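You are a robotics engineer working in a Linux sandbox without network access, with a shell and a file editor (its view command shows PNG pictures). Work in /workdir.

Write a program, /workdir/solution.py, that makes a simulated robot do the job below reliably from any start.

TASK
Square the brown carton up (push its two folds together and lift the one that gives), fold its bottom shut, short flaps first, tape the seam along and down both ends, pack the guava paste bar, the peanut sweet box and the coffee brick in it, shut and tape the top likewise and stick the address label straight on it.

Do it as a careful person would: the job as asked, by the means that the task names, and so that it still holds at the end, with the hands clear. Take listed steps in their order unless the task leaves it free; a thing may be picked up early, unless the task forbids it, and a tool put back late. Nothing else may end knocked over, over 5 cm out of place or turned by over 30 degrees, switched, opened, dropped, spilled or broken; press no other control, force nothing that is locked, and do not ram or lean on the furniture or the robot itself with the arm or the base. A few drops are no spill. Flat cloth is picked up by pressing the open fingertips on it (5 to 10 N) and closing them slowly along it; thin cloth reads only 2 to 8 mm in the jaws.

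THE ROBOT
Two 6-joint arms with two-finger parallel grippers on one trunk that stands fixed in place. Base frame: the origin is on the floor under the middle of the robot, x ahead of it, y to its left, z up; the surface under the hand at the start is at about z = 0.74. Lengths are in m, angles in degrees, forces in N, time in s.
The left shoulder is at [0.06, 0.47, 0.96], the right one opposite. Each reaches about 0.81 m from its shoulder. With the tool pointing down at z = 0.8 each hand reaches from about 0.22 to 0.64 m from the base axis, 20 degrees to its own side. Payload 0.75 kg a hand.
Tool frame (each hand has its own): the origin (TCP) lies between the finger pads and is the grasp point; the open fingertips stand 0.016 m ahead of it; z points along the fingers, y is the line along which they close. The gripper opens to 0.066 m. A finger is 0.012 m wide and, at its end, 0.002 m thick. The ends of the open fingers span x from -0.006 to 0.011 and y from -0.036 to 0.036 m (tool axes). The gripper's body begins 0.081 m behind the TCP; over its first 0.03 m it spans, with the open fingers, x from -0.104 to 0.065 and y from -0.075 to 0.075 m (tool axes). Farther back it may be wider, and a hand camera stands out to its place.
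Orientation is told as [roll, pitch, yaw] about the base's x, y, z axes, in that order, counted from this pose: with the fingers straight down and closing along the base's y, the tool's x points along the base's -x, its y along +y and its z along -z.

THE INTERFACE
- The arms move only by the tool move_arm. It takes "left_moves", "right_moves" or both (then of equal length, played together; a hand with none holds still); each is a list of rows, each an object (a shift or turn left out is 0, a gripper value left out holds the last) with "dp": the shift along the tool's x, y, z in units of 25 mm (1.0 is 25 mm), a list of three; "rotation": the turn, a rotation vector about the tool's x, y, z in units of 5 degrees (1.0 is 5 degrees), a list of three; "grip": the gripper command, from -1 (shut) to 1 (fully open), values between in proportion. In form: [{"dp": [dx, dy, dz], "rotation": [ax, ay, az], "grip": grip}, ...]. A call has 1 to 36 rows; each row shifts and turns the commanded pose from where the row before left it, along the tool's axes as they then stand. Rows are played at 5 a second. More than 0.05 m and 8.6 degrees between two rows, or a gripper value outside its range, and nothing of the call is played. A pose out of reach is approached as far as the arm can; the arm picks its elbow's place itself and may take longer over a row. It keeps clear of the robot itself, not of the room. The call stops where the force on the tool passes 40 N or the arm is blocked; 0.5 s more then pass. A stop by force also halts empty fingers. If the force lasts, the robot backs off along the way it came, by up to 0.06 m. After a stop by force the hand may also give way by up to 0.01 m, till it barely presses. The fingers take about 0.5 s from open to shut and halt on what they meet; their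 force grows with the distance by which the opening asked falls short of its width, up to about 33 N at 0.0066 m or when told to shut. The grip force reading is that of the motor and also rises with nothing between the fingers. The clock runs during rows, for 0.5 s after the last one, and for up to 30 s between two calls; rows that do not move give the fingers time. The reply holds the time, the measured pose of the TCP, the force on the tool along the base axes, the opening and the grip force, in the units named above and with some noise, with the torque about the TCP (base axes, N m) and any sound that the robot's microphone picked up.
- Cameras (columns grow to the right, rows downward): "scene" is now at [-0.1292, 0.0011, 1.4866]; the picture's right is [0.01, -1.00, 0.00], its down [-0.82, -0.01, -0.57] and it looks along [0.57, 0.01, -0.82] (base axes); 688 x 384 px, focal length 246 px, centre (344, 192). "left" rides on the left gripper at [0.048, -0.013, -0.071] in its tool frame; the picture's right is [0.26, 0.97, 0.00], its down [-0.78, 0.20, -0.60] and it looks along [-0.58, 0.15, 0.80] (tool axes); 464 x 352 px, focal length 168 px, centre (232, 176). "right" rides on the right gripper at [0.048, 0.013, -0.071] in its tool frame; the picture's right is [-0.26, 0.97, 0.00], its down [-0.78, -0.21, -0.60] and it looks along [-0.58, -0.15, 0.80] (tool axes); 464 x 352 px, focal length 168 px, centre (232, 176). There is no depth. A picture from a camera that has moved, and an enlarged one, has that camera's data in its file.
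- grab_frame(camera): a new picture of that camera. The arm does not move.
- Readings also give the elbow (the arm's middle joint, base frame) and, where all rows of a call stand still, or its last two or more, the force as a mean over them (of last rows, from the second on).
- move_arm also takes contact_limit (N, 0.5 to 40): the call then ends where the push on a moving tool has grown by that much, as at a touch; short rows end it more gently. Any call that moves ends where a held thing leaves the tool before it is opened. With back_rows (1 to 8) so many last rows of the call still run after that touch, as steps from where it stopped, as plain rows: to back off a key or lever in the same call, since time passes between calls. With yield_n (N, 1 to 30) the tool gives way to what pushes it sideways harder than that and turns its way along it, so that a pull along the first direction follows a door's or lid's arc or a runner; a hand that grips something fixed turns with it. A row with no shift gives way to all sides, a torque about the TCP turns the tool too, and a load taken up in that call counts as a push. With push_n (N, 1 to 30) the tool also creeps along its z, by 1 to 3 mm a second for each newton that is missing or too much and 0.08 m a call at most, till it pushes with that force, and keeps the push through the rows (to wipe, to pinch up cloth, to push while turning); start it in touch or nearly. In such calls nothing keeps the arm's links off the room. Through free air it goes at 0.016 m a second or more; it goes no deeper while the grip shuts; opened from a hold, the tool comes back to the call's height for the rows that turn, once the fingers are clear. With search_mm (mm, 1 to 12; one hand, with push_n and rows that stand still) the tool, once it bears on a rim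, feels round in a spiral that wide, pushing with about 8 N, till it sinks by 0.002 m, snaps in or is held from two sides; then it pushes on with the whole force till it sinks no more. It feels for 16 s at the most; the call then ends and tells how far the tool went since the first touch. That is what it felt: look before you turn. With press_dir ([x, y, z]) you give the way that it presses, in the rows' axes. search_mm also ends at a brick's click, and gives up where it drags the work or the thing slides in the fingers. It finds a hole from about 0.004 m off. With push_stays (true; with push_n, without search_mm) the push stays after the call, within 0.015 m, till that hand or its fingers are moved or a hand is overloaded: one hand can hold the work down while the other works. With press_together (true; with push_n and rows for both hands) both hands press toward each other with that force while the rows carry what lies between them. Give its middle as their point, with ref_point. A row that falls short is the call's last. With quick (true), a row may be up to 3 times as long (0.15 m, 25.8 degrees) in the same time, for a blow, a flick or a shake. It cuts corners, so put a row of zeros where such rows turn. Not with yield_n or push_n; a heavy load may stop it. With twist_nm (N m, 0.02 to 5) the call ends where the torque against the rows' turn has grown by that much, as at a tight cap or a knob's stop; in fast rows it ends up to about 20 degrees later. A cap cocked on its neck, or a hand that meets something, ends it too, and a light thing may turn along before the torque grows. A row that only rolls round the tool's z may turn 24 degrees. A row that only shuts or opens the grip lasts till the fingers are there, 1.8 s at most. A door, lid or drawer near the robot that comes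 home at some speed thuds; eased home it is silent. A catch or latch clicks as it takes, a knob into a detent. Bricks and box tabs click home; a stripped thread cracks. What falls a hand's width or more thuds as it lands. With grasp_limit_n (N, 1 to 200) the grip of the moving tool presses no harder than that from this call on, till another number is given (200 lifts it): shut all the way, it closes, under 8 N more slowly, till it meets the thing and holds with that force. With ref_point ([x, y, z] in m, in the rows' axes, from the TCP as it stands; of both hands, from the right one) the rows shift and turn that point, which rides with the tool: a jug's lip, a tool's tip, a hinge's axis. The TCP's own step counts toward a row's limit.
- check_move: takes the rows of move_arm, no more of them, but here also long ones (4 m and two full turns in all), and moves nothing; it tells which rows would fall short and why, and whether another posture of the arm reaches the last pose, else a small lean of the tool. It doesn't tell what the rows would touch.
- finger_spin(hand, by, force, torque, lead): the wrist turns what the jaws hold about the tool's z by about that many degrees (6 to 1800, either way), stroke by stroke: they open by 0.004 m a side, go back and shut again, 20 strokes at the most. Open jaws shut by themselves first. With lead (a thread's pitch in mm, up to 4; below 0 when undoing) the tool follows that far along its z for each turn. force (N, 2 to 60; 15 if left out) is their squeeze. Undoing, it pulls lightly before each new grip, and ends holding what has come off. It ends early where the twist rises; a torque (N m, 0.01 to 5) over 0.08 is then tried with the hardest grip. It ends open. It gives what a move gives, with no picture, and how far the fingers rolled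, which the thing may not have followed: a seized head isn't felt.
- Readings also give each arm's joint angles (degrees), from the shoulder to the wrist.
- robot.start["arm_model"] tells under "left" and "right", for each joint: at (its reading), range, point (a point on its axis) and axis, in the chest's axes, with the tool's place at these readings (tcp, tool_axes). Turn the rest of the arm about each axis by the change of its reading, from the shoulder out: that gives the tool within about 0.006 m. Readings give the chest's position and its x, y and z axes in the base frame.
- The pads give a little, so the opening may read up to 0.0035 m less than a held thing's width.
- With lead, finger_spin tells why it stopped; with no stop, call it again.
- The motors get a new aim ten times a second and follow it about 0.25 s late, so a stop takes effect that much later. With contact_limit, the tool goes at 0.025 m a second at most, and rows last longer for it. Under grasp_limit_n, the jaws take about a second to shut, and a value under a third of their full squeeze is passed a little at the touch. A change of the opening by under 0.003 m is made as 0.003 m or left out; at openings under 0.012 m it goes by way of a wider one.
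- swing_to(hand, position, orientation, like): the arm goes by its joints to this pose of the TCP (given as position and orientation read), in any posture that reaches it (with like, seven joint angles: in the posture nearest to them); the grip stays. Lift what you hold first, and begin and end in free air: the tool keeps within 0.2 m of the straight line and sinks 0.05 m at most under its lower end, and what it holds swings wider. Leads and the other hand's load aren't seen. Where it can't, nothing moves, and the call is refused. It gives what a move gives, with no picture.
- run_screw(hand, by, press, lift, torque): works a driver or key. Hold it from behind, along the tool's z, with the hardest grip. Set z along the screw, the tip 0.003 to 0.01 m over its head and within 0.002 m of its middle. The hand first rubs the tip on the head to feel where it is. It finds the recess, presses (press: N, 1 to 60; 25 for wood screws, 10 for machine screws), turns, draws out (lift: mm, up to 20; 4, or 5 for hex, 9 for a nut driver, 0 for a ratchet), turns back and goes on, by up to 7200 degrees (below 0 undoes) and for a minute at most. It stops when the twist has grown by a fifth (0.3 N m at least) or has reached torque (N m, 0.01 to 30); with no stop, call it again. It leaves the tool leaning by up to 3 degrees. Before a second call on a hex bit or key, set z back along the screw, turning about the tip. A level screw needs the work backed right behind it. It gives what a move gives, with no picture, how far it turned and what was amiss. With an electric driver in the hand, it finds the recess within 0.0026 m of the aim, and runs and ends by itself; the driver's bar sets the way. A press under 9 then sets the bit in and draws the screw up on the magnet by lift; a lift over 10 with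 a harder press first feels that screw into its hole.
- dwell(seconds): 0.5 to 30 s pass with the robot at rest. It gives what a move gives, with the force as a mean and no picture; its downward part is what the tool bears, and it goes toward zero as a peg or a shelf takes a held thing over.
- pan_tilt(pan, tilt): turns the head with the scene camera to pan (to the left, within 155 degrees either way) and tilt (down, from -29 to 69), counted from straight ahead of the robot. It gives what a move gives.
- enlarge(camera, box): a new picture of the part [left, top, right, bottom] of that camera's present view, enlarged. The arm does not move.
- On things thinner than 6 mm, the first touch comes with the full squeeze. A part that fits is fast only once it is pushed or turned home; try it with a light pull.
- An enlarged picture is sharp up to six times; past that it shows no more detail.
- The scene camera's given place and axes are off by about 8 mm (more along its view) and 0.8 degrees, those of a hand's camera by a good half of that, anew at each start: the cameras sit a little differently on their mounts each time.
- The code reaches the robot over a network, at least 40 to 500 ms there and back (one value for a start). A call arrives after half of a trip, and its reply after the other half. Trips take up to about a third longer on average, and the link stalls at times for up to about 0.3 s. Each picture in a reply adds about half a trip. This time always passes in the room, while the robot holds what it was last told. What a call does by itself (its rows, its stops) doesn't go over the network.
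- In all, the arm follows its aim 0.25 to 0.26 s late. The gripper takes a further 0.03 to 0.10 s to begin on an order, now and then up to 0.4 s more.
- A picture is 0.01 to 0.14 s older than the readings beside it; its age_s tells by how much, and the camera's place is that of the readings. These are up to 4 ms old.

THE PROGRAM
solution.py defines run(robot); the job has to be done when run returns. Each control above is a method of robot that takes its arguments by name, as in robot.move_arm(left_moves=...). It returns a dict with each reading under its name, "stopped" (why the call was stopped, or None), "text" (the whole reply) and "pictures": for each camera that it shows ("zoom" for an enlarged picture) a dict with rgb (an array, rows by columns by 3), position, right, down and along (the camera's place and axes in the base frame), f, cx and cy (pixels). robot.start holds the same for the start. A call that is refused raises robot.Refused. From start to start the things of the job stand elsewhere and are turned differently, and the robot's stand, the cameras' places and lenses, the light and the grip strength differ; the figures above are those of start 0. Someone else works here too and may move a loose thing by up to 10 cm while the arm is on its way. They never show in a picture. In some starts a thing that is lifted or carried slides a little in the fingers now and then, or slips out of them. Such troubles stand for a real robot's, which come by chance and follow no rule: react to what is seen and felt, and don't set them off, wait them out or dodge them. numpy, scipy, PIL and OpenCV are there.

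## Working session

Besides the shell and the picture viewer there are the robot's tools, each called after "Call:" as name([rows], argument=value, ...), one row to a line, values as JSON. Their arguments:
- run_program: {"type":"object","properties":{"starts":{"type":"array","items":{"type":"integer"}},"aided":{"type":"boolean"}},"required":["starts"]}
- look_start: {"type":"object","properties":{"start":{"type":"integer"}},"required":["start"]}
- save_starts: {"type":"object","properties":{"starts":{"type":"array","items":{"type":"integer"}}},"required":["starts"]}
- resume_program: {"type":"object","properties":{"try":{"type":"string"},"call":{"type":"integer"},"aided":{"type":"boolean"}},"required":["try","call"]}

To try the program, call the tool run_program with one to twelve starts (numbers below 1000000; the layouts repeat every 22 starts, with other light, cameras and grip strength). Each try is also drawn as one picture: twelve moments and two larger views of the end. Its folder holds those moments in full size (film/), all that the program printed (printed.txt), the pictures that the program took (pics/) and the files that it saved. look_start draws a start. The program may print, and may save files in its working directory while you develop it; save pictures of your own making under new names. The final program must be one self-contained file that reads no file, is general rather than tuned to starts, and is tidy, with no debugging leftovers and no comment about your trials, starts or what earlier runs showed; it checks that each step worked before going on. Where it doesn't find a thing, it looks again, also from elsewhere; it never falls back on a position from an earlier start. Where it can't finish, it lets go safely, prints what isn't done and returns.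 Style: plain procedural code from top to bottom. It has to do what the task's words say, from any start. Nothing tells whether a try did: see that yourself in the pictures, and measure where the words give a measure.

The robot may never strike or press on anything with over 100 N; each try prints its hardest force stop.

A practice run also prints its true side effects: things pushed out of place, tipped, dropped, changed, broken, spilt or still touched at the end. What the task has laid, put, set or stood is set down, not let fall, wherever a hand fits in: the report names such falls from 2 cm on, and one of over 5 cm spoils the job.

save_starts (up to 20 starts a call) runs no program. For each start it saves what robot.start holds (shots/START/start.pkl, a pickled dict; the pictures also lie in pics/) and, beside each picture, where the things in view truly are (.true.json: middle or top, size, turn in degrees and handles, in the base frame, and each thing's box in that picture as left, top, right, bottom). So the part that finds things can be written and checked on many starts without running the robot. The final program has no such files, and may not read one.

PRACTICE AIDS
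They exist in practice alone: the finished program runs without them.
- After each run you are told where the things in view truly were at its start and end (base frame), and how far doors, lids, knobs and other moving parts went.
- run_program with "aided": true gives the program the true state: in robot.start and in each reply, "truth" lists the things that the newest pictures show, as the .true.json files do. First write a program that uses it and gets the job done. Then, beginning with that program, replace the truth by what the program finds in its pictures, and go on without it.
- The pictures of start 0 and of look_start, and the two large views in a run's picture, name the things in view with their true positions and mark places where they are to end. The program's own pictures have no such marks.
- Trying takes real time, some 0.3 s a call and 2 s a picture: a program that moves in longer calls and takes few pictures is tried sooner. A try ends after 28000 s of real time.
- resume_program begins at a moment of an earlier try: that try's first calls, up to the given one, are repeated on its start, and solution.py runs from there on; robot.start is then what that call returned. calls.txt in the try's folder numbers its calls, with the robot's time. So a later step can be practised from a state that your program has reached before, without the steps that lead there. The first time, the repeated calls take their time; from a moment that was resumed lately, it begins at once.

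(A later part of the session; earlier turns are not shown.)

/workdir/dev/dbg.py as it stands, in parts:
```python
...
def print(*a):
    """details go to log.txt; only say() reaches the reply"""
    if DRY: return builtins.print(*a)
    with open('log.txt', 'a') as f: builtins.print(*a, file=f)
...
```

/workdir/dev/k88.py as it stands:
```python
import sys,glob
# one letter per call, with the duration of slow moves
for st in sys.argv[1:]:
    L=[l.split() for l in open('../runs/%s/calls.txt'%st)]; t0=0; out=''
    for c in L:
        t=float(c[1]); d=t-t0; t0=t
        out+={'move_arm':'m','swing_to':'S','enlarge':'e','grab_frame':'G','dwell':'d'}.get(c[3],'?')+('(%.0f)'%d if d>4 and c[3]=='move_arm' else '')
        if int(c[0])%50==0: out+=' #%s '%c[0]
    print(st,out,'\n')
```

Call:
run_program(starts=[4001,4002,4003,4004,4005,4006,4007,4008,4009,4010,4011,4012])

```text
start 4001: the program ran to its end; ended at 949 s after 642 calls; force stops 0; side effects: none; picture: runs/154_start4001/film.png
truly, at the start (base frame, m): guava paste bar middle [0.407, 0.328, 0.759], turned 85.0 degrees; brown carton inside top [0.439, 0.077, 0.828], turned -90.0 degrees; peanut sweet box middle [0.533, 0.393, 0.759], turned 80.0 degrees; coffee brick middle [0.669, 0.314, 0.761], turned 0.0 degrees; brown carton back bottom flap middle [0.39, -0.093, 0.752], turned to 0.0 degrees (shut 90.0, open 0.0); brown carton left bottom flap middle [0.394, 0.112, 0.749], turned to 0.0 degrees (shut 90.0, open 0.0); brown carton left wall middle [0.484, 0.112, 0.749], turned to 2.0 degrees (shut 90.0, open 0.0); brown carton front bottom flap middle [0.39, 0.077, 0.742], turned to 0.0 degrees (shut 90.0, open 0.0); brown carton back wall middle [0.484, -0.093, 0.752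], turned to 178.0 degrees (shut 90.0, open 0.0); brown carton left top flap middle [0.574, 0.112, 0.749], turned to 0.0 degrees (shut 90.0, open 0.0); brown carton front top flap middle [0.578, 0.077, 0.742], turned to 0.0 degrees (shut 90.0, open 0.0); brown carton back top flap middle [0.578, -0.093, 0.752], turned to 0.0 degrees (shut 90.0, open 0.0); red tape gun middle [0.514, -0.317, 0.769], turned 12.0 degrees
truly, at the end (base frame, m): brown carton middle [0.474, 0.039, 0.792], turned -23.0 degrees; guava paste bar middle [0.525, -0.063, 0.766], turned 64.0 degrees; brown carton inside top [0.44, -0.041, 0.748], turned -23.0 degrees; peanut sweet box middle [0.368, 0.001, 0.766], turned 65.0 degrees; coffee brick middle [0.448, -0.028, 0.764], turned 68.0 degrees; address label middle [0.428, -0.075, 0.845], turned -113.0 degrees; label feeder middle [0.634, -0.495, 0.777], turned -87.0 degrees; red tape gun middle [0.524, -0.322, 0.769], turned 5.0 degrees
truly, parts that move: brown carton back bottom flap turns from 90 (shut) to 0 (open) degrees: 0 at the start, 0 to 90.4 on the way, 90 at the end; brown carton left bottom flap turns from 90 (shut) to 0 (open) degrees: 0 at the start, 0 to 143.3 on the way, 89.7 at the end; brown carton left wall turns from 90 (shut) to 0 (open) degrees: 2 at the start, 2 to 135 on the way, 89.8 at the end; brown carton front bottom flap turns from 90 (shut) to 0 (open) degrees: 0 at the start, -0.1 to 90.3 on the way, 90 at the end; brown carton back wall turns from 90 (shut) to 0 (open) degrees: 178 at the start, 45 to 178 on the way, 90.2 at the end; brown carton left top flap turns from 90 (shut) to 0 (open) degrees: 0 at the start, 0 to 128.1 on the way, 89.9 at the end; brown carton front top flap turns from 90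 (shut) to 0 (open) degrees: 0 at the start, -1.5 to 90.3 on the way, 90.2 at the end; brown carton back top flap turns from 90 (shut) to 0 (open) degrees: 0 at the start, -1.9 to 90.3 on the way, 90 at the end
The carton is packed, taped and labelled.

start 4002: the program ran to its end; ended at 977 s after 636 calls; force stops 0; side effects: none; picture: runs/154_start4002/film.png
truly, at the start (base frame, m): brown carton middle [0.45, 0.11, 0.742], turned -90.0 degrees; guava paste bar middle [0.335, 0.335, 0.759], turned -85.0 degrees; brown carton inside top [0.405, 0.11, 0.828], turned -90.0 degrees; peanut sweet box middle [0.44, 0.335, 0.759], turned -94.0 degrees; coffee brick middle [0.554, 0.435, 0.761], turned -74.0 degrees; address label middle [0.525, -0.43, 0.815], turned -90.0 degrees; brown carton back bottom flap middle [0.356, -0.06, 0.752], turned to 0.0 degrees (shut 90.0, open 0.0); brown carton back wall middle [0.45, -0.06, 0.752], turned to 178.0 degrees (shut 90.0, open 0.0); brown carton front bottom flap middle [0.356, 0.11, 0.742], turned to 0.0 degrees (shut 90.0, open 0.0); brown carton left bottom flap middle [0.36, 0.145, 0.749], turned to 0.0 degrees (shut 90.0, open 0.0); brown carton back top flap middle [0.544, -0.06, 0.752], turned to 0.0 degrees (shut 90.0, open 0.0); brown carton left wall middle [0.45, 0.145, 0.749], turned to 2.0 degrees (shut 90.0, open 0.0); brown carton front top flap middle [0.544, 0.11, 0.742], turned to 0.0 degrees (shut 90.0, open 0.0); red tape gun middle [0.449, -0.276, 0.769], turned 2.0 degrees; brown carton left top flap middle [0.54, 0.145, 0.749], turned to 0.0 degrees (shut 90.0, open 0.0)
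truly, at the end (base frame, m): brown carton middle [0.471, 0.04, 0.792], turned -24.0 degrees; guava paste bar middle [0.522, -0.062, 0.766], turned -115.0 degrees; brown carton inside top [0.436, -0.04, 0.748], turned -24.0 degrees; peanut sweet box middle [0.362, 0.004, 0.766], turned 65.0 degrees; coffee brick middle [0.444, -0.028, 0.764], turned 67.0 degrees; address label middle [0.425, -0.08, 0.845], turned -114.0 degrees; label feeder middle [0.551, -0.43, 0.777], turned -90.0 degrees; red tape gun middle [0.449, -0.274, 0.769], turned 1.0 degrees
truly, parts that move: brown carton back bottom flap turns from 90 (shut) to 0 (open) degrees: 0 at the start, 0 to 90.3 on the way, 90 at the end; brown carton back wall turns from 90 (shut) to 0 (open) degrees: 178 at the start, 45 to 178 on the way, 90 at the end; brown carton front bottom flap turns from 90 (shut) to 0 (open) degrees: 0 at the start, -0.9 to 90.3 on the way, 90 at the end; brown carton left bottom flap turns from 90 (shut) to 0 (open) degrees: 0 at the start, 0 to 143.6 on the way, 89.7 at the end; brown carton back top flap turns from 90 (shut) to 0 (open) degrees: 0 at the start, -1.4 to 90.3 on the way, 90.2 at the end; brown carton left wall turns from 90 (shut) to 0 (open) degrees: 2 at the start, 2 to 135 on the way, 90 at the end; brown carton front top flap turns from 90 (shut) to 0 (open) degrees: 0 at the start, -1.5 to 90.3 on the way, 90.2 at the end; brown carton left top flap turns from 90 (shut) to 0 (open) degrees: 0 at the start, 0 to 128.3 on the way, 89.9 at the end
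The carton is packed, taped and labelled.

start 4003: the program ran to its end; ended at 1122 s after 657 calls; force stops 0; side effects: none; picture: runs/154_start4003/film.png
truly, at the start (base frame, m): guava paste bar middle [0.394, 0.377, 0.759], turned -115.0 degrees; brown carton inside top [0.455, 0.06, 0.828], turned -90.0 degrees; peanut sweet box middle [0.613, 0.382, 0.759], turned 148.0 degrees; coffee brick middle [0.683, 0.232, 0.761], turned -99.0 degrees; address label middle [0.575, -0.48, 0.815], turned -90.0 degrees; brown carton back bottom flap middle [0.406, -0.11, 0.752], turned to 0.0 degrees (shut 90.0, open 0.0); brown carton back wall middle [0.5, -0.11, 0.752], turned to 178.0 degrees (shut 90.0, open 0.0); brown carton front bottom flap middle [0.406, 0.06, 0.742], turned to 0.0 degrees (shut 90.0, open 0.0); brown carton left bottom flap middle [0.41, 0.095, 0.749], turned to 0.0 degrees (shut 90.0, open 0.0); brown carton left wall middle [0.5, 0.095, 0.749], turned to 2.0 degrees (shut 90.0, open 0.0); brown carton back top flap middle [0.594, -0.11, 0.752], turned to 0.0 degrees (shut 90.0, open 0.0); red tape gun middle [0.499, -0.326, 0.769], turned 2.0 degrees; brown carton front top flap middle [0.594, 0.06, 0.742], turned to 0.0 degrees (shut 90.0, open 0.0); brown carton left top flap middle [0.59, 0.095, 0.749], turned to 0.0 degrees (shut 90.0, open 0.0)
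truly, at the end (base frame, m): brown carton middle [0.466, 0.044, 0.792], turned -23.0 degrees; guava paste bar middle [0.515, -0.062, 0.766], turned 66.0 degrees; brown carton inside top [0.432, -0.036, 0.748], turned -23.0 degrees; peanut sweet box middle [0.367, 0.007, 0.766], turned -114.0 degrees; coffee brick middle [0.439, -0.021, 0.764], turned 67.0 degrees; address label middle [0.421, -0.076, 0.845], turned -113.0 degrees; label feeder middle [0.601, -0.48, 0.777], turned -90.0 degrees; red tape gun middle [0.504, -0.328, 0.769], turned 1.0 degrees
truly, parts that move: brown carton back bottom flap turns from 90 (shut) to 0 (open) degrees: 0 at the start, 0 to 90.4 on the way, 90 at the end; brown carton back wall turns from 90 (shut) to 0 (open) degrees: 178 at the start, 45 to 178 on the way, 90.3 at the end; brown carton front bottom flap turns from 90 (shut) to 0 (open) degrees: 0 at the start, 0 to 90.4 on the way, 90 at the end; brown carton left bottom flap turns from 90 (shut) to 0 (open) degrees: 0 at the start, 0 to 143.6 on the way, 89.7 at the end; brown carton left wall turns from 90 (shut) to 0 (open) degrees: 2 at the start, 2 to 135 on the way, 89.7 at the end; brown carton back top flap turns from 90 (shut) to 0 (open) degrees: 0 at the start, -1.5 to 90.3 on the way, 90.2 at the end; brown carton front top flap turns from 90 (shut) to 0 (open) degrees: 0 at the start, -1.5 to 90.3 on the way, 90.2 at the end; brown carton left top flap turns from 90 (shut) to 0 (open) degrees: 0 at the start, 0 to 128 on the way, 89.9 at the end
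The carton is packed, taped and labelled.

start 4004: the program ran to its end; ended at 952 s after 630 calls; force stops 0; side effects: none; picture: runs/154_start4004/film.png
truly, at the start (base frame, m): brown carton middle [0.45, 0.11, 0.742], turned -90.0 degrees; guava paste bar middle [0.307, 0.355, 0.759], turned 1.0 degrees; brown carton inside top [0.405, 0.11, 0.828], turned -90.0 degrees; peanut sweet box middle [0.461, 0.325, 0.759], turned -27.0 degrees; coffee brick middle [0.645, 0.319, 0.761], turned 19.0 degrees; address label middle [0.525, -0.43, 0.815], turned -90.0 degrees; brown carton back bottom flap middle [0.356, -0.06, 0.752], turned to 0.0 degrees (shut 90.0, open 0.0); brown carton back wall middle [0.45, -0.06, 0.752], turned to 178.0 degrees (shut 90.0, open 0.0); brown carton front bottom flap middle [0.356, 0.11, 0.742], turned to 0.0 degrees (shut 90.0, open 0.0); brown carton left bottom flap middle [0.36, 0.145, 0.749], turned to 0.0 degrees (shut 90.0, open 0.0); brown carton back top flap middle [0.544, -0.06, 0.752], turned to 0.0 degrees (shut 90.0, open 0.0); brown carton left wall middle [0.45, 0.145, 0.749], turned to 2.0 degrees (shut 90.0, open 0.0); brown carton left top flap middle [0.54, 0.145, 0.749], turned to 0.0 degrees (shut 90.0, open 0.0); red tape gun middle [0.449, -0.276, 0.769], turned 2.0 degrees; brown carton front top flap middle [0.544, 0.11, 0.742], turned to 0.0 degrees (shut 90.0, open 0.0)
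truly, at the end (base frame, m): brown carton middle [0.473, 0.042, 0.792], turned -24.0 degrees; guava paste bar middle [0.52, -0.06, 0.766], turned -114.0 degrees; brown carton inside top [0.438, -0.038, 0.748], turned -24.0 degrees; peanut sweet box middle [0.365, 0.007, 0.766], turned 70.0 degrees; coffee brick middle [0.445, -0.022, 0.764], turned 68.0 degrees; address label middle [0.424, -0.074, 0.845], turned -114.0 degrees; label feeder middle [0.551, -0.43, 0.777], turned -90.0 degrees; red tape gun middle [0.455, -0.279, 0.769], turned 0.0 degrees
truly, parts that move: brown carton back bottom flap turns from 90 (shut) to 0 (open) degrees: 0 at the start, 0 to 90.3 on the way, 90 at the end; brown carton back wall turns from 90 (shut) to 0 (open) degrees: 178 at the start, 45 to 178 on the way, 90.1 at the end; brown carton front bottom flap turns from 90 (shut) to 0 (open) degrees: 0 at the start, 0 to 90.3 on the way, 90 at the end; brown carton left bottom flap turns from 90 (shut) to 0 (open) degrees: 0 at the start, 0 to 143.9 on the way, 89.7 at the end; brown carton back top flap turns from 90 (shut) to 0 (open) degrees: 0 at the start, -1.2 to 90.3 on the way, 90.2 at the end; brown carton left wall turns from 90 (shut) to 0 (open) degrees: 2 at the start, 2 to 135 on the way, 89.9 at the end; brown carton left top flap turns from 90 (shut) to 0 (open) degrees: 0 at the start, 0 to 128 on the way, 89.9 at the end; brown carton front top flap turns from 90 (shut) to 0 (open) degrees: 0 at the start, -1.5 to 90.3 on the way, 90.2 at the end
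The carton is packed, taped and labelled.

start 4005: the program ran to its end; ended at 1119 s after 657 calls; force stops 0; side effects: none; picture: runs/154_start4005/film.png
truly, at the start (base frame, m): brown carton middle [0.5, 0.06, 0.742], turned -90.0 degrees; guava paste bar middle [0.355, 0.343, 0.759], turned 89.0 degrees; brown carton inside top [0.455, 0.06, 0.828], turned -90.0 degrees; peanut sweet box middle [0.623, 0.376, 0.759], turned -100.0 degrees; coffee brick middle [0.682, 0.245, 0.761], turned 6.0 degrees; address label middle [0.575, -0.48, 0.815], turned -90.0 degrees; brown carton back bottom flap middle [0.406, -0.11, 0.752], turned to 0.0 degrees (shut 90.0, open 0.0); brown carton back wall middle [0.5, -0.11, 0.752], turned to 178.0 degrees (shut 90.0, open 0.0); brown carton front bottom flap middle [0.406, 0.06, 0.742], turned to 0.0 degrees (shut 90.0, open 0.0); brown carton left bottom flap middle [0.41, 0.095, 0.749], turned to 0.0 degrees (shut 90.0, open 0.0); brown carton left wall middle [0.5, 0.095, 0.749], turned to 2.0 degrees (shut 90.0, open 0.0); brown carton back top flap middle [0.594, -0.11, 0.752], turned to 0.0 degrees (shut 90.0, open 0.0); red tape gun middle [0.499, -0.326, 0.769], turned 2.0 degrees; brown carton left top flap middle [0.59, 0.095, 0.749], turned to 0.0 degrees (shut 90.0, open 0.0); brown carton front top flap middle [0.594, 0.06, 0.742], turned to 0.0 degrees (shut 90.0, open 0.0)
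truly, at the end (base frame, m): brown carton middle [0.471, 0.036, 0.792], turned -24.0 degrees; guava paste bar middle [0.522, -0.067, 0.766], turned 65.0 degrees; brown carton inside top [0.436, -0.043, 0.748], turned -24.0 degrees; peanut sweet box middle [0.378, 0.005, 0.766], turned -113.0 degrees; coffee brick middle [0.444, -0.033, 0.764], turned 67.0 degrees; address label middle [0.419, -0.078, 0.845], turned -113.0 degrees; label feeder middle [0.601, -0.48, 0.777], turned -90.0 degrees; red tape gun middle [0.497, -0.329, 0.769], turned 0.0 degrees
truly, parts that move: brown carton back bottom flap turns from 90 (shut) to 0 (open) degrees: 0 at the start, 0 to 90.4 on the way, 90 at the end; brown carton back wall turns from 90 (shut) to 0 (open) degrees: 178 at the start, 45 to 178 on the way, 90.3 at the end; brown carton front bottom flap turns from 90 (shut) to 0 (open) degrees: 0 at the start, -0.5 to 90.3 on the way, 90 at the end; brown carton left bottom flap turns from 90 (shut) to 0 (open) degrees: 0 at the start, 0 to 140.8 on the way, 89.7 at the end; brown carton left wall turns from 90 (shut) to 0 (open) degrees: 2 at the start, 2 to 135 on the way, 89.7 at the end; brown carton back top flap turns from 90 (shut) to 0 (open) degrees: 0 at the start, -2.9 to 90.3 on the way, 90.1 at the end; brown carton left top flap turns from 90 (shut) to 0 (open) degrees: 0 at the start, 0 to 128 on the way, 89.9 at the end; brown carton front top flap turns from 90 (shut) to 0 (open) degrees: 0 at the start, -1.5 to 90.3 on the way, 90.2 at the end
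The carton is packed, taped and labelled.

start 4006: the program ran to its end; ended at 990 s after 666 calls; force stops 1, the hardest at 40 N; side effects: none; picture: runs/154_start4006/film.png
truly, at the start (base frame, m): brown carton middle [0.357, 0.129, 0.742], turned -83.0 degrees; guava paste bar middle [0.324, 0.401, 0.759], turned 149.0 degrees; brown carton inside top [0.313, 0.124, 0.828], turned -83.0 degrees; peanut sweet box middle [0.45, 0.343, 0.759], turned -88.0 degrees; coffee brick middle [0.685, 0.3, 0.761], turned 19.0 degrees; address label middle [0.424, -0.438, 0.815], turned -117.0 degrees; brown carton left top flap middle [0.442, 0.175, 0.749], turned to 0.0 degrees (shut 90.0, open 0.0); brown carton left wall middle [0.353, 0.164, 0.749], turned to 2.0 degrees (shut 90.0, open 0.0); brown carton back bottom flap middle [0.285, -0.05, 0.752], turned to 0.0 degrees (shut 90.0, open 0.0); brown carton back wall middle [0.378, -0.039, 0.752], turned to 178.0 degrees (shut 90.0, open 0.0); brown carton front top flap middle [0.451, 0.141, 0.742], turned to 0.0 degrees (shut 90.0, open 0.0); brown carton left bottom flap middle [0.264, 0.153, 0.749], turned to 0.0 degrees (shut 90.0, open 0.0); brown carton front bottom flap middle [0.264, 0.118, 0.742], turned to 0.0 degrees (shut 90.0, open 0.0); brown carton back top flap middle [0.471, -0.028, 0.752], turned to 0.0 degrees (shut 90.0, open 0.0); red tape gun middle [0.434, -0.256, 0.769], turned -5.0 degrees
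truly, at the end (base frame, m): brown carton middle [0.471, 0.039, 0.792], turned -23.0 degrees; guava paste bar middle [0.524, -0.055, 0.766], turned -114.0 degrees; brown carton inside top [0.437, -0.041, 0.748], turned -23.0 degrees; peanut sweet box middle [0.365, 0.006, 0.766], turned -111.0 degrees; coffee brick middle [0.448, -0.027, 0.764], turned 68.0 degrees; address label middle [0.429, -0.077, 0.845], turned -112.0 degrees; label feeder middle [0.447, -0.449, 0.777], turned -117.0 degrees; red tape gun middle [0.438, -0.258, 0.769], turned -6.0 degrees
truly, parts that move: brown carton left top flap turns from 90 (shut) to 0 (open) degrees: 0 at the start, 0 to 128 on the way, 89.9 at the end; brown carton left wall turns from 90 (shut) to 0 (open) degrees: 2 at the start, 2 to 135 on the way, 89.8 at the end; brown carton back bottom flap turns from 90 (shut) to 0 (open) degrees: 0 at the start, 0 to 90.4 on the way, 90 at the end; brown carton back wall turns from 90 (shut) to 0 (open) degrees: 178 at the start, 45 to 178 on the way, 90.2 at the end; brown carton front top flap turns from 90 (shut) to 0 (open) degrees: 0 at the start, -1.5 to 90.3 on the way, 90.2 at the end; brown carton left bottom flap turns from 90 (shut) to 0 (open) degrees: 0 at the start, 0 to 144.5 on the way, 89.7 at the end; brown carton front bottom flap turns from 90 (shut) to 0 (open) degrees: 0 at the start, -1.1 to 90.3 on the way, 90 at the end; brown carton back top flap turns from 90 (shut) to 0 (open) degrees: 0 at the start, -1.8 to 90.3 on the way, 90.2 at the end
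The carton is packed, taped and labelled.

start 4007: the program ran to its end; ended at 915 s after 618 calls; force stops 1, the hardest at 40 N; side effects: none; picture: runs/154_start4007/film.png
truly, at the start (base frame, m): guava paste bar middle [0.385, 0.406, 0.759], turned 57.0 degrees; brown carton inside top [0.391, 0.114, 0.828], turned -96.0 degrees; peanut sweet box middle [0.532, 0.4, 0.759], turned -79.0 degrees; coffee brick middle [0.676, 0.302, 0.761], turned 1.0 degrees; address label middle [0.487, -0.466, 0.815], turned -85.0 degrees; brown carton back bottom flap middle [0.325, -0.05, 0.752], turned to 0.0 degrees (shut 90.0, open 0.0); brown carton back wall middle [0.418, -0.059, 0.752], turned to 178.0 degrees (shut 90.0, open 0.0); brown carton back top flap middle [0.512, -0.069, 0.752], turned to 0.0 degrees (shut 90.0, open 0.0); brown carton front bottom flap middle [0.342, 0.119, 0.742], turned to 0.0 degrees (shut 90.0, open 0.0); brown carton left bottom flap middle [0.35, 0.154, 0.749], turned to 0.0 degrees (shut 90.0, open 0.0); brown carton left wall middle [0.439, 0.145, 0.749], turned to 2.0 degrees (shut 90.0, open 0.0); brown carton front top flap middle [0.529, 0.1, 0.742], turned to 0.0 degrees (shut 90.0, open 0.0); brown carton left top flap middle [0.529, 0.135, 0.749], turned to 0.0 degrees (shut 90.0, open 0.0); red tape gun middle [0.556, -0.304, 0.769], turned 4.0 degrees
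truly, at the end (base frame, m): brown carton middle [0.473, 0.039, 0.792], turned -25.0 degrees; guava paste bar middle [0.52, -0.062, 0.766], turned -111.0 degrees; brown carton inside top [0.437, -0.039, 0.748], turned -25.0 degrees; peanut sweet box middle [0.372, 0.002, 0.766], turned 69.0 degrees; coffee brick middle [0.445, -0.027, 0.764], turned 66.0 degrees; address label middle [0.428, -0.076, 0.845], turned -114.0 degrees; label feeder middle [0.513, -0.464, 0.777], turned -85.0 degrees; red tape gun middle [0.559, -0.304, 0.769], turned 3.0 degrees
truly, parts that move: brown carton back bottom flap turns from 90 (shut) to 0 (open) degrees: 0 at the start, 0 to 90.4 on the way, 90 at the end; brown carton back wall turns from 90 (shut) to 0 (open) degrees: 178 at the start, 45 to 178 on the way, 90 at the end; brown carton back top flap turns from 90 (shut) to 0 (open) degrees: 0 at the start, -1.7 to 90.3 on the way, 90.1 at the end; brown carton front bottom flap turns from 90 (shut) to 0 (open) degrees: 0 at the start, 0 to 90.3 on the way, 90 at the end; brown carton left bottom flap turns from 90 (shut) to 0 (open) degrees: 0 at the start, 0 to 143.4 on the way, 89.7 at the end; brown carton left wall turns from 90 (shut) to 0 (open) degrees: 2 at the start, 2 to 135 on the way, 90 at the end; brown carton front top flap turns from 90 (shut) to 0 (open) degrees: 0 at the start, -1.5 to 90.3 on the way, 90.2 at the end; brown carton left top flap turns from 90 (shut) to 0 (open) degrees: 0 at the start, 0 to 127.9 on the way, 89.9 at the end
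The carton is packed, taped and labelled.

start 4008: the program ran to its end; ended at 1124 s after 647 calls; force stops 0; side effects: none; picture: runs/154_start4008/film.png
truly, at the start (base frame, m): brown carton middle [0.433, 0.142, 0.742], turned -94.0 degrees; guava paste bar middle [0.325, 0.411, 0.759], turned 55.0 degrees; brown carton inside top [0.389, 0.145, 0.828], turned -94.0 degrees; peanut sweet box middle [0.444, 0.364, 0.759], turned -106.0 degrees; coffee brick middle [0.563, 0.363, 0.761], turned 105.0 degrees; address label middle [0.525, -0.43, 0.815], turned -90.0 degrees; brown carton back bottom flap middle [0.329, -0.021, 0.752], turned to 0.0 degrees (shut 90.0, open 0.0); brown carton back wall middle [0.422, -0.027, 0.752], turned to 178.0 degrees (shut 90.0, open 0.0); brown carton back top flap middle [0.516, -0.033, 0.752], turned to 0.0 degrees (shut 90.0, open 0.0); brown carton front bottom flap middle [0.34, 0.148, 0.742], turned to 0.0 degrees (shut 90.0, open 0.0); brown carton left bottom flap middle [0.346, 0.183, 0.749], turned to 0.0 degrees (shut 90.0, open 0.0); brown carton left wall middle [0.435, 0.177, 0.749], turned to 2.0 degrees (shut 90.0, open 0.0); brown carton front top flap middle [0.527, 0.136, 0.742], turned to 0.0 degrees (shut 90.0, open 0.0); brown carton left top flap middle [0.525, 0.172, 0.749], turned to 0.0 degrees (shut 90.0, open 0.0); red tape gun middle [0.449, -0.276, 0.769], turned 2.0 degrees
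truly, at the end (base frame, m): brown carton middle [0.476, 0.037, 0.792], turned -24.0 degrees; guava paste bar middle [0.522, -0.063, 0.766], turned -110.0 degrees; brown carton inside top [0.44, -0.042, 0.748], turned -24.0 degrees; peanut sweet box middle [0.365, 0.006, 0.766], turned -115.0 degrees; coffee brick middle [0.449, -0.029, 0.764], turned -113.0 degrees; address label middle [0.424, -0.07, 0.845], turned -114.0 degrees; label feeder middle [0.551, -0.43, 0.777], turned -90.0 degrees; red tape gun middle [0.453, -0.275, 0.769], turned 2.0 degrees
truly, parts that move: brown carton back bottom flap turns from 90 (shut) to 0 (open) degrees: 0 at the start, 0 to 90.4 on the way, 90 at the end; brown carton back wall turns from 90 (shut) to 0 (open) degrees: 178 at the start, 45 to 178 on the way, 90.1 at the end; brown carton back top flap turns from 90 (shut) to 0 (open) degrees: 0 at the start, -1.4 to 90.3 on the way, 90.2 at the end; brown carton front bottom flap turns from 90 (shut) to 0 (open) degrees: 0 at the start, 0 to 90.3 on the way, 90 at the end; brown carton left bottom flap turns from 90 (shut) to 0 (open) degrees: 0 at the start, 0 to 143.8 on the way, 89.7 at the end; brown carton left wall turns from 90 (shut) to 0 (open) degrees: 2 at the start, 2 to 135 on the way, 89.9 at the end; brown carton front top flap turns from 90 (shut) to 0 (open) degrees: 0 at the start, -1.5 to 90.3 on the way, 90.2 at the end; brown carton left top flap turns from 90 (shut) to 0 (open) degrees: 0 at the start, 0 to 129.8 on the way, 89.9 at the end
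The carton is packed, taped and labelled.

start 4009: the program ran to its end; ended at 996 s after 615 calls; force stops 0; side effects: none; picture: runs/154_start4009/film.png
truly, at the start (base frame, m): brown carton middle [0.386, 0.149, 0.742], turned -90.0 degrees; guava paste bar middle [0.328, 0.419, 0.759], turned 126.0 degrees; brown carton inside top [0.342, 0.149, 0.828], turned -90.0 degrees; peanut sweet box middle [0.555, 0.333, 0.759], turned -58.0 degrees; coffee brick middle [0.679, 0.294, 0.761], turned -110.0 degrees; address label middle [0.41, -0.486, 0.815], turned -89.0 degrees; brown carton back wall middle [0.387, -0.021, 0.752], turned to 178.0 degrees (shut 90.0, open 0.0); brown carton back bottom flap middle [0.293, -0.021, 0.752], turned to 0.0 degrees (shut 90.0, open 0.0); brown carton back top flap middle [0.481, -0.02, 0.752], turned to 0.0 degrees (shut 90.0, open 0.0); brown carton front bottom flap middle [0.293, 0.148, 0.742], turned to 0.0 degrees (shut 90.0, open 0.0); brown carton left wall middle [0.386, 0.184, 0.749], turned to 2.0 degrees (shut 90.0, open 0.0); brown carton left bottom flap middle [0.296, 0.184, 0.749], turned to 0.0 degrees (shut 90.0, open 0.0); brown carton front top flap middle [0.48, 0.149, 0.742], turned to 0.0 degrees (shut 90.0, open 0.0); brown carton left top flap middle [0.476, 0.185, 0.749], turned to 0.0 degrees (shut 90.0, open 0.0); red tape gun middle [0.495, -0.309, 0.769], turned -5.0 degrees
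truly, at the end (base frame, m): brown carton middle [0.468, 0.038, 0.792], turned -24.0 degrees; guava paste bar middle [0.516, -0.068, 0.766], turned 66.0 degrees; brown carton inside top [0.432, -0.041, 0.748], turned -24.0 degrees; peanut sweet box middle [0.36, 0.005, 0.766], turned 65.0 degrees; coffee brick middle [0.439, -0.028, 0.764], turned -114.0 degrees; address label middle [0.419, -0.077, 0.845], turned -113.0 degrees; label feeder middle [0.436, -0.485, 0.777], turned -89.0 degrees; red tape gun middle [0.498, -0.307, 0.769], turned -6.0 degrees
truly, parts that move: brown carton back wall turns from 90 (shut) to 0 (open) degrees: 178 at the start, 45 to 178 on the way, 89.6 at the end; brown carton back bottom flap turns from 90 (shut) to 0 (open) degrees: 0 at the start, 0 to 90.4 on the way, 90 at the end; brown carton back top flap turns from 90 (shut) to 0 (open) degrees: 0 at the start, -1.1 to 90.3 on the way, 90.1 at the end; brown carton front bottom flap turns from 90 (shut) to 0 (open) degrees: 0 at the start, 0 to 90.3 on the way, 90 at the end; brown carton left wall turns from 90 (shut) to 0 (open) degrees: 2 at the start, 2 to 135 on the way, 90.4 at the end; brown carton left bottom flap turns from 90 (shut) to 0 (open) degrees: 0 at the start, 0 to 144.1 on the way, 89.7 at the end; brown carton front top flap turns from 90 (shut) to 0 (open) degrees: 0 at the start, -1.5 to 90.3 on the way, 90.2 at the end; brown carton left top flap turns from 90 (shut) to 0 (open) degrees: 0 at the start, 0 to 128.3 on the way, 89.9 at the end
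The carton is packed, taped and labelled.

start 4010: the program ran to its end; ended at 1056 s after 653 calls; force stops 0; side effects: none; picture: runs/154_start4010/film.png
truly, at the start (base frame, m): brown carton middle [0.461, 0.108, 0.742], turned -82.0 degrees; guava paste bar middle [0.322, 0.361, 0.759], turned 90.0 degrees; brown carton inside top [0.417, 0.102, 0.828], turned -82.0 degrees; peanut sweet box middle [0.41, 0.406, 0.759], turned 96.0 degrees; coffee brick middle [0.54, 0.374, 0.761], turned 62.0 degrees; address label middle [0.533, -0.461, 0.815], turned -83.0 degrees; brown carton back bottom flap middle [0.392, -0.073, 0.752], turned to 0.0 degrees (shut 90.0, open 0.0); brown carton front bottom flap middle [0.368, 0.095, 0.742], turned to 0.0 degrees (shut 90.0, open 0.0); brown carton back wall middle [0.485, -0.06, 0.752], turned to 178.0 degrees (shut 90.0, open 0.0); brown carton left bottom flap middle [0.367, 0.13, 0.749], turned to 0.0 degrees (shut 90.0, open 0.0); brown carton left wall middle [0.456, 0.143, 0.749], turned to 2.0 degrees (shut 90.0, open 0.0); brown carton left top flap middle [0.545, 0.156, 0.749], turned to 0.0 degrees (shut 90.0, open 0.0); brown carton back top flap middle [0.578, -0.047, 0.752], turned to 0.0 degrees (shut 90.0, open 0.0); red tape gun middle [0.485, -0.266, 0.769], turned -11.0 degrees; brown carton front top flap middle [0.554, 0.122, 0.742], turned to 0.0 degrees (shut 90.0, open 0.0)
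truly, at the end (base frame, m): brown carton middle [0.465, 0.044, 0.792], turned -23.0 degrees; guava paste bar middle [0.522, -0.057, 0.766], turned 67.0 degrees; brown carton inside top [0.43, -0.036, 0.748], turned -23.0 degrees; peanut sweet box middle [0.362, 0.008, 0.766], turned 64.0 degrees; coffee brick middle [0.438, -0.024, 0.764], turned 67.0 degrees; address label middle [0.42, -0.069, 0.845], turned -113.0 degrees; label feeder middle [0.559, -0.458, 0.777], turned -83.0 degrees; red tape gun middle [0.495, -0.271, 0.769], turned -13.0 degrees
truly, parts that move: brown carton back bottom flap turns from 90 (shut) to 0 (open) degrees: 0 at the start, 0 to 90.5 on the way, 90 at the end; brown carton front bottom flap turns from 90 (shut) to 0 (open) degrees: 0 at the start, 0 to 90.3 on the way, 90 at the end; brown carton back wall turns from 90 (shut) to 0 (open) degrees: 178 at the start, 45 to 178 on the way, 90.3 at the end; brown carton left bottom flap turns from 90 (shut) to 0 (open) degrees: 0 at the start, 0 to 143.6 on the way, 89.7 at the end; brown carton left wall turns from 90 (shut) to 0 (open) degrees: 2 at the start, 2 to 135 on the way, 89.7 at the end; brown carton left top flap turns from 90 (shut) to 0 (open) degrees: 0 at the start, 0 to 128 on the way, 89.9 at the end; brown carton back top flap turns from 90 (shut) to 0 (open) degrees: 0 at the start, -2.6 to 90.3 on the way, 90 at the end; brown carton front top flap turns from 90 (shut) to 0 (open) degrees: 0 at the start, -1.4 to 90.3 on the way, 90.2 at the end
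The carton is packed, taped and labelled.

start 4011: the program ran to its end; ended at 1206 s after 651 calls; force stops 0; side effects: none; picture: runs/154_start4011/film.png
truly, at the start (base frame, m): brown carton middle [0.45, 0.095, 0.742], turned -83.0 degrees; guava paste bar middle [0.316, 0.414, 0.759], turned 84.0 degrees; brown carton inside top [0.406, 0.09, 0.828], turned -83.0 degrees; peanut sweet box middle [0.42, 0.452, 0.759], turned 100.0 degrees; coffee brick middle [0.518, 0.393, 0.761], turned -95.0 degrees; address label middle [0.484, -0.43, 0.815], turned -83.0 degrees; brown carton back bottom flap middle [0.377, -0.085, 0.752], turned to 0.0 degrees (shut 90.0, open 0.0); brown carton front bottom flap middle [0.357, 0.084, 0.742], turned to 0.0 degrees (shut 90.0, open 0.0); brown carton back wall middle [0.47, -0.074, 0.752], turned to 178.0 degrees (shut 90.0, open 0.0); brown carton left bottom flap middle [0.357, 0.119, 0.749], turned to 0.0 degrees (shut 90.0, open 0.0); brown carton left wall middle [0.446, 0.13, 0.749], turned to 2.0 degrees (shut 90.0, open 0.0); brown carton back top flap middle [0.563, -0.063, 0.752], turned to 0.0 degrees (shut 90.0, open 0.0); brown carton front top flap middle [0.543, 0.106, 0.742], turned to 0.0 degrees (shut 90.0, open 0.0); brown carton left top flap middle [0.536, 0.14, 0.749], turned to 0.0 degrees (shut 90.0, open 0.0); red tape gun middle [0.496, -0.256, 0.769], turned -5.0 degrees; leaflet middle [0.742, 0.103, 0.873], turned -82.0 degrees
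truly, at the end (base frame, m): brown carton middle [0.481, 0.044, 0.792], turned -25.0 degrees; guava paste bar middle [0.535, -0.06, 0.766], turned 65.0 degrees; brown carton inside top [0.444, -0.035, 0.748], turned -25.0 degrees; peanut sweet box middle [0.374, 0.01, 0.766], turned 62.0 degrees; coffee brick middle [0.452, -0.023, 0.764], turned 67.0 degrees; address label middle [0.431, -0.073, 0.845], turned -115.0 degrees; label feeder middle [0.51, -0.427, 0.777], turned -83.0 degrees; red tape gun middle [0.497, -0.256, 0.769], turned -5.0 degrees
truly, parts that move: brown carton back bottom flap turns from 90 (shut) to 0 (open) degrees: 0 at the start, 0 to 90.4 on the way, 90 at the end; brown carton front bottom flap turns from 90 (shut) to 0 (open) degrees: 0 at the start, 0 to 90.3 on the way, 90 at the end; brown carton back wall turns from 90 (shut) to 0 (open) degrees: 178 at the start, 45 to 178 on the way, 90.2 at the end; brown carton left bottom flap turns from 90 (shut) to 0 (open) degrees: 0 at the start, 0 to 143.4 on the way, 89.7 at the end; brown carton left wall turns from 90 (shut) to 0 (open) degrees: 2 at the start, 2 to 135 on the way, 89.8 at the end; brown carton back top flap turns from 90 (shut) to 0 (open) degrees: 0 at the start, -2.3 to 90.3 on the way, 90.1 at the end; brown carton front top flap turns from 90 (shut) to 0 (open) degrees: 0 at the start, -1.5 to 90.3 on the way, 90.2 at the end; brown carton left top flap turns from 90 (shut) to 0 (open) degrees: 0 at the start, 0 to 128 on the way, 89.9 at the end
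The carton is packed, taped and labelled.

start 4012: the program ran to its end; ended at 1137 s after 622 calls; force stops 0; side effects: none; picture: runs/154_start4012/film.png
truly, at the start (base frame, m): guava paste bar middle [0.333, 0.36, 0.759], turned 71.0 degrees; brown carton inside top [0.431, 0.159, 0.828], turned -94.0 degrees; peanut sweet box middle [0.588, 0.356, 0.759], turned 13.0 degrees; coffee brick middle [0.45, 0.427, 0.761], turned -115.0 degrees; address label middle [0.508, -0.48, 0.815], turned -55.0 degrees; brown carton back bottom flap middle [0.369, -0.007, 0.752], turned to 0.0 degrees (shut 90.0, open 0.0); brown carton back wall middle [0.462, -0.014, 0.752], turned to 178.0 degrees (shut 90.0, open 0.0); brown carton front bottom flap middle [0.382, 0.162, 0.742], turned to 0.0 degrees (shut 90.0, open 0.0); brown carton back top flap middle [0.556, -0.021, 0.752], turned to 0.0 degrees (shut 90.0, open 0.0); brown carton left bottom flap middle [0.388, 0.197, 0.749], turned to 0.0 degrees (shut 90.0, open 0.0); brown carton left wall middle [0.478, 0.19, 0.749], turned to 2.0 degrees (shut 90.0, open 0.0); red tape gun middle [0.503, -0.261, 0.769], turned 1.0 degrees; brown carton left top flap middle [0.567, 0.184, 0.749], turned to 0.0 degrees (shut 90.0, open 0.0)
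truly, at the end (base frame, m): brown carton middle [0.467, 0.041, 0.792], turned -23.0 degrees; guava paste bar middle [0.519, -0.06, 0.766], turned 66.0 degrees; brown carton inside top [0.434, -0.039, 0.748], turned -23.0 degrees; peanut sweet box middle [0.363, 0.003, 0.766], turned 70.0 degrees; coffee brick middle [0.442, -0.023, 0.764], turned 67.0 degrees; address label middle [0.423, -0.08, 0.845], turned -113.0 degrees; label feeder middle [0.529, -0.466, 0.777], turned -55.0 degrees; red tape gun middle [0.506, -0.259, 0.769], turned 1.0 degrees
truly, parts that move: brown carton back bottom flap turns from 90 (shut) to 0 (open) degrees: 0 at the start, 0 to 90.4 on the way, 90 at the end; brown carton back wall turns from 90 (shut) to 0 (open) degrees: 178 at the start, 45 to 178 on the way, 89.9 at the end; brown carton front bottom flap turns from 90 (shut) to 0 (open) degrees: 0 at the start, -0.3 to 90.3 on the way, 90 at the end; brown carton back top flap turns from 90 (shut) to 0 (open) degrees: 0 at the start, -1.4 to 90.3 on the way, 90.1 at the end; brown carton left bottom flap turns from 90 (shut) to 0 (open) degrees: 0 at the start, 0 to 143.2 on the way, 89.7 at the end; brown carton left wall turns from 90 (shut) to 0 (open) degrees: 2 at the start, 2 to 135 on the way, 90.1 at the end; brown carton left top flap turns from 90 (shut) to 0 (open) degrees: 0 at the start, 0 to 128 on the way, 89.9 at the end; brown carton front top flap turns from 90 (shut) to 0 (open) degrees: 0 at the start, -1.4 to 90.3 on the way, 90.2 at the end
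The carton is packed, taped and labelled.
```

```bash
cd /workdir/dev; python3 chk.py 154
python3 k88.py $(cd ../runs; ls -d 154_start*) | sed -E 's/ #[0-9]+ //g; s/\([0-9]+\)//g' | python3 -c "
import sys,re
for l in sys.stdin:
    if not l.strip(): continue
    n,p=l.split()
    p=p[p.index('SSGee'):]
    for a,b in (('GeeGeeGeeGee','[4 things]'),('SSmemmmmmmmSmmSGee','[slide]'),('SSmem{27,29}SmSGeeGee','[open]'),('SSmem{13}ee','[stand]'),('SSmem{5,8}dm+Sm+Se','[short]'),('SSmem{9}SmmSe','[start_long]'),('SSmem{12,18}SmmSe','[long]'),('SSmem{10,11}SmmSee','[flip]'),('SSmem{6,8}SmmSe','[carry]'),('GeeSmem{6}e?mem|GeeSmem{5}em','[gun]'),('SS?mem+eeGem+Sm+SmmSGeeeeSmGem+Se','[tape]'),('GeeSmme+m{5,8}SdGemmemmmmSmGSe','[pack]'),('GeeSmemmmS','[draw]'),('GeeSm+em+eem+em+Sm+SmmSeeSm+See','[label]')):
        p=re.sub(a,b,p)
    print(n[-4:],p)
"
```

```text
4001 far ['305', '597'] gun looks ['235', '532']
4002 far ['299', '591'] gun looks ['234', '528']
4003 far ['318', '613'] gun looks ['251', '549']
4004 far ['299', '585'] gun looks ['234', '519']
4005 far ['317', '613'] gun looks ['252', '544']
4006 far ['334', '624'] gun looks ['267', '561']
4007 far ['285', '569'] gun looks ['217', '505']
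4008 far ['319', '602'] gun looks ['254', '539']
4009 far ['282', '572'] gun looks ['215', '508']
4010 far ['318', '613'] gun looks ['249', '546']
4011 far ['315', '606'] gun looks ['250', '547']
4012 far ['303', '582'] gun looks ['238', '520']
4001 SS[4 things]Gee[slide]SSmemmmmmmmmmmmmmmmmmmmmmmmmmmSmSGeeGeeSSmemmmmmmmmee[short][carry][long][gun][tape][flip]GeeSmmemmSeSd[pack][pack][pack][short][start_long][carry][long][gun][tape][carry][label]
4002 SS[4 things]Gee[slide][open]SSmemmmmmmmmee[short][carry][long][gun][tape]SSmemmmmmSmmSe[flip][pack][pack][pack][short][start_long][carry][long][gun][tape][carry][label]
4003 SS[4 things]Gee[slide][open]SSmemmmmmmmmee[short][carry][long]SSmemmmmmSmmSe[gun][tape][flip][pack][pack][draw][pack][short][start_long][carry][long][gun][tape][carry][label]
4004 SS[4 things]Gee[slide][open]SSmemmmmmmmmee[short][carry][long][gun][tape][flip][pack][pack][pack][short][start_long][carry][long][gun][tape][carry][label]
4005 SS[4 things]Gee[slide][open]SSmemmmmmmmmee[short][carry][long][carry][gun][tape][flip][pack][pack][draw][pack][short][start_long][carry][long][gun][tape][carry][label]
4006 SS[4 things]GeeSSmemmmmmmmmmmmmSmmS[4 things]Gee[open]SSmemmmmmmmmee[short][carry][long]SSmemmmmmSmmSe[gun][tape][flip][pack][pack][draw][pack][short][start_long][carry][long][gun]SmmemmmeeGemmmmmmmmmmmmSmmmmmmmmmmmmmmmmmmmmmmmmmmmmmmmmmSmmSGeeeeSmGemmSe[carry][label]
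4007 SS[4 things]Gee[open]SSmemmmmmmmmee[short][carry][long][gun]SmmmemmmeeGemmmmmmmmmmmmmmmmmSmmmmmmmmmmmmmmmmmmmmmmmmmSSmmmmmmmmmeeeSmGemmSGeee[flip][pack][pack][pack][short][start_long][carry][long][gun][tape][carry][label]
4008 SS[4 things]Gee[slide][slide][open]SSmemmmmmmmmee[short][carry][long][gun][tape][flip][pack][pack][pack][short][start_long][carry][long][gun]SmmmmemmmeeGemmmmmmmmmmmmmmmSmmmmmmmmmmmmmmmmmmmmmmmmmmmmmmSmmSGeeeeSmGemmSe[carry][label]
4009 SS[4 things]Gee[open]SSmemmmmmmmmee[short][carry][long][gun][tape][flip][pack][pack][draw][pack][short][start_long][carry][long][gun][tape][carry][label]
4010 SS[4 things]Gee[slide]SSmemmmmmmmmmmmmmmmmmmmmmmmmmmSmSGeeGeeSSmemmmmmmmmee[short][carry][long]SSmemmmmmSmmSe[gun][tape][flip][pack][pack]GeeSmmemmSeSd[pack][short][start_long][carry][long][gun][tape]SSmemmmmmSmmSe[label]
4011 SS[4 things]Gee[slide][slide]SSmemmmmmmmmmmmmmmmmmmmmmmmmmmSmSGeeGeeSSmemmmmmmmmee[short][carry][long][gun][tape][flip][pack][pack][pack][short][start_long][carry][carry][long][gun][tape][carry][label]
4012 SS[4 things]Gee[open]SSmemmmmmmmmee[short][carry][carry][long][gun]SmmmmemmmeeGemmmmmmmmmmmmmmmmSmmmmmmmmmmmmmmmmmmmmmmmmmmmmmmSmmSGeeeeSmGemmSe[flip][pack][pack][pack][short][start_long][carry][long][gun][tape][carry][label]
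```

View /tmp/far.png

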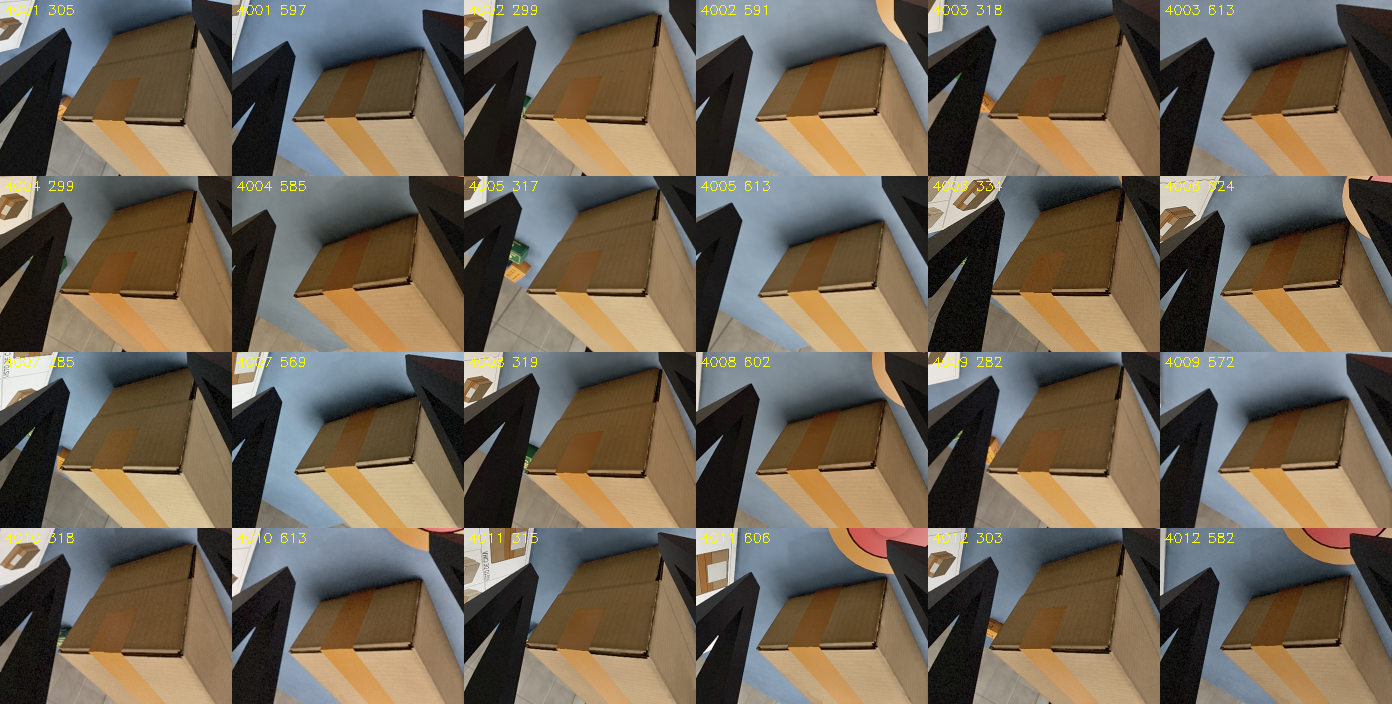

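View /tmp/end.png

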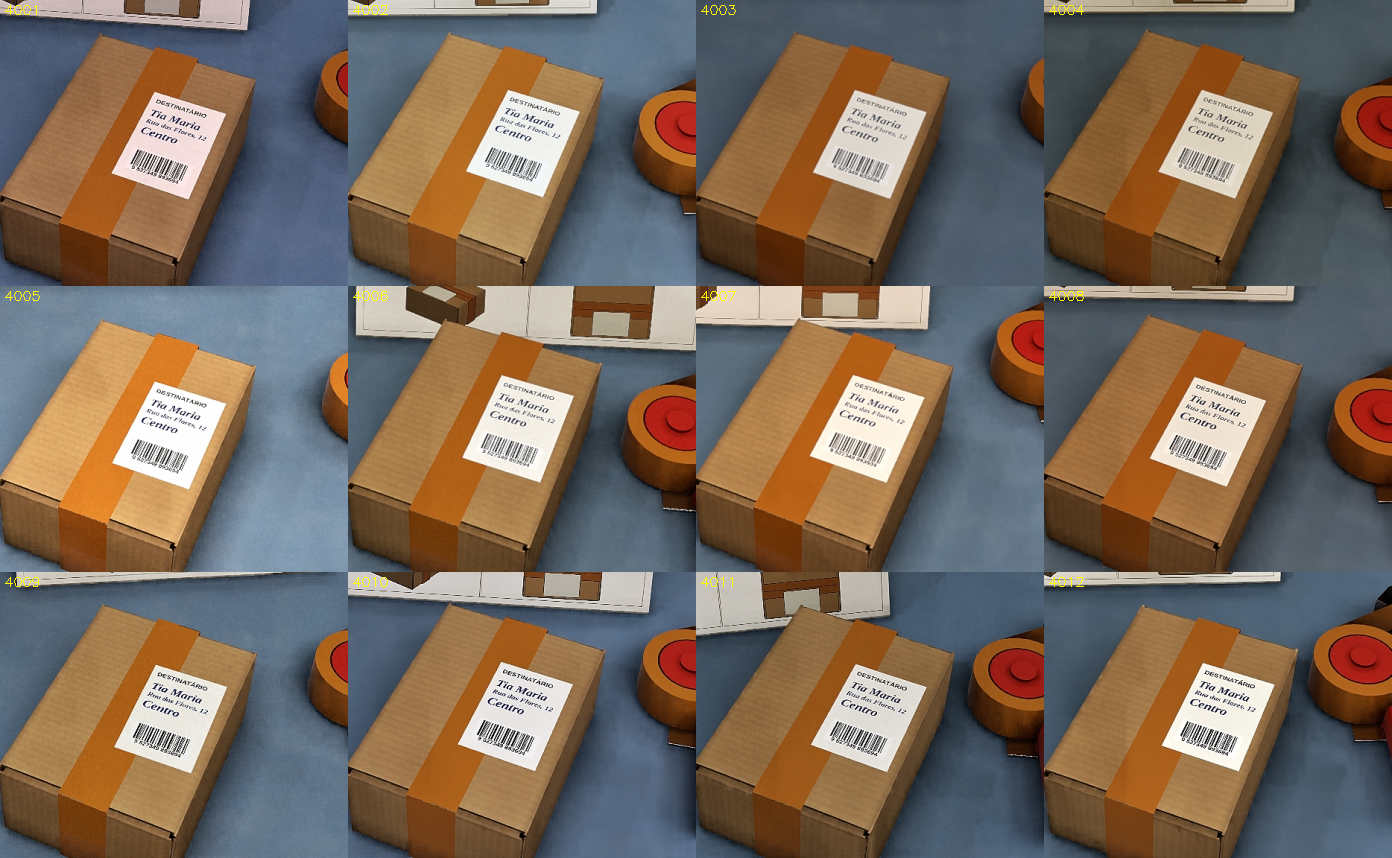

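```bash
cd /workdir/dev
for r in 154_start4007 151_start3010; do python3 - $r <<'E'
import sys
L=[l.split() for l in open('/workdir/runs/%s/calls.txt'%sys.argv[1])]
k=[i for i in range(170,300) if L[i][3]==L[i+1][3]=='swing_to' and L[i-1][3]=='move_arm'][0]
print(sys.argv[1],' '.join('%s:%s:%.1f'%(L[i][0],L[i][3][0],float(L[i][1])-float(L[i-1][1])) for i in range(k-11,k+6)))
E
done
cat > ../solution.py <<'E'
import numpy as np, cv2
def run(robot):
    r = robot.start
    print(r.get('stopped'))
    for k in ('right_position', 'right_orientation', 'right_force', 'right_joint angles', 'right_elbow', 'left_position', 'left_force', 'right_gripper_width'):
        print(k, r[k])
    for c in ('scene', 'right', 'left'):
        cv2.imwrite('p_%s.png' % c, robot.grab_frame(camera=c)['pictures'][c]['rgb'][..., ::-1])
E
```

```text
154_start4007 221:m:1.2 222:m:1.8 223:m:2.3 224:m:2.2 225:m:1.8 226:m:1.6 227:m:3.4 228:m:0.8 229:m:1.3 230:m:1.3 231:m:1.2 232:s:1.8 233:s:2.8 234:m:1.2 235:m:4.4 236:m:3.9 237:m:1.4
151_start3010 263:m:1.4 264:m:2.1 265:m:2.5 266:m:2.4 267:m:2.0 268:m:1.9 269:m:3.5 270:m:1.2 271:m:1.3 272:m:1.5 273:m:1.4 274:s:2.2 275:s:3.0 276:m:1.4 277:m:4.9 278:m:4.7 279:m:1.6
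```

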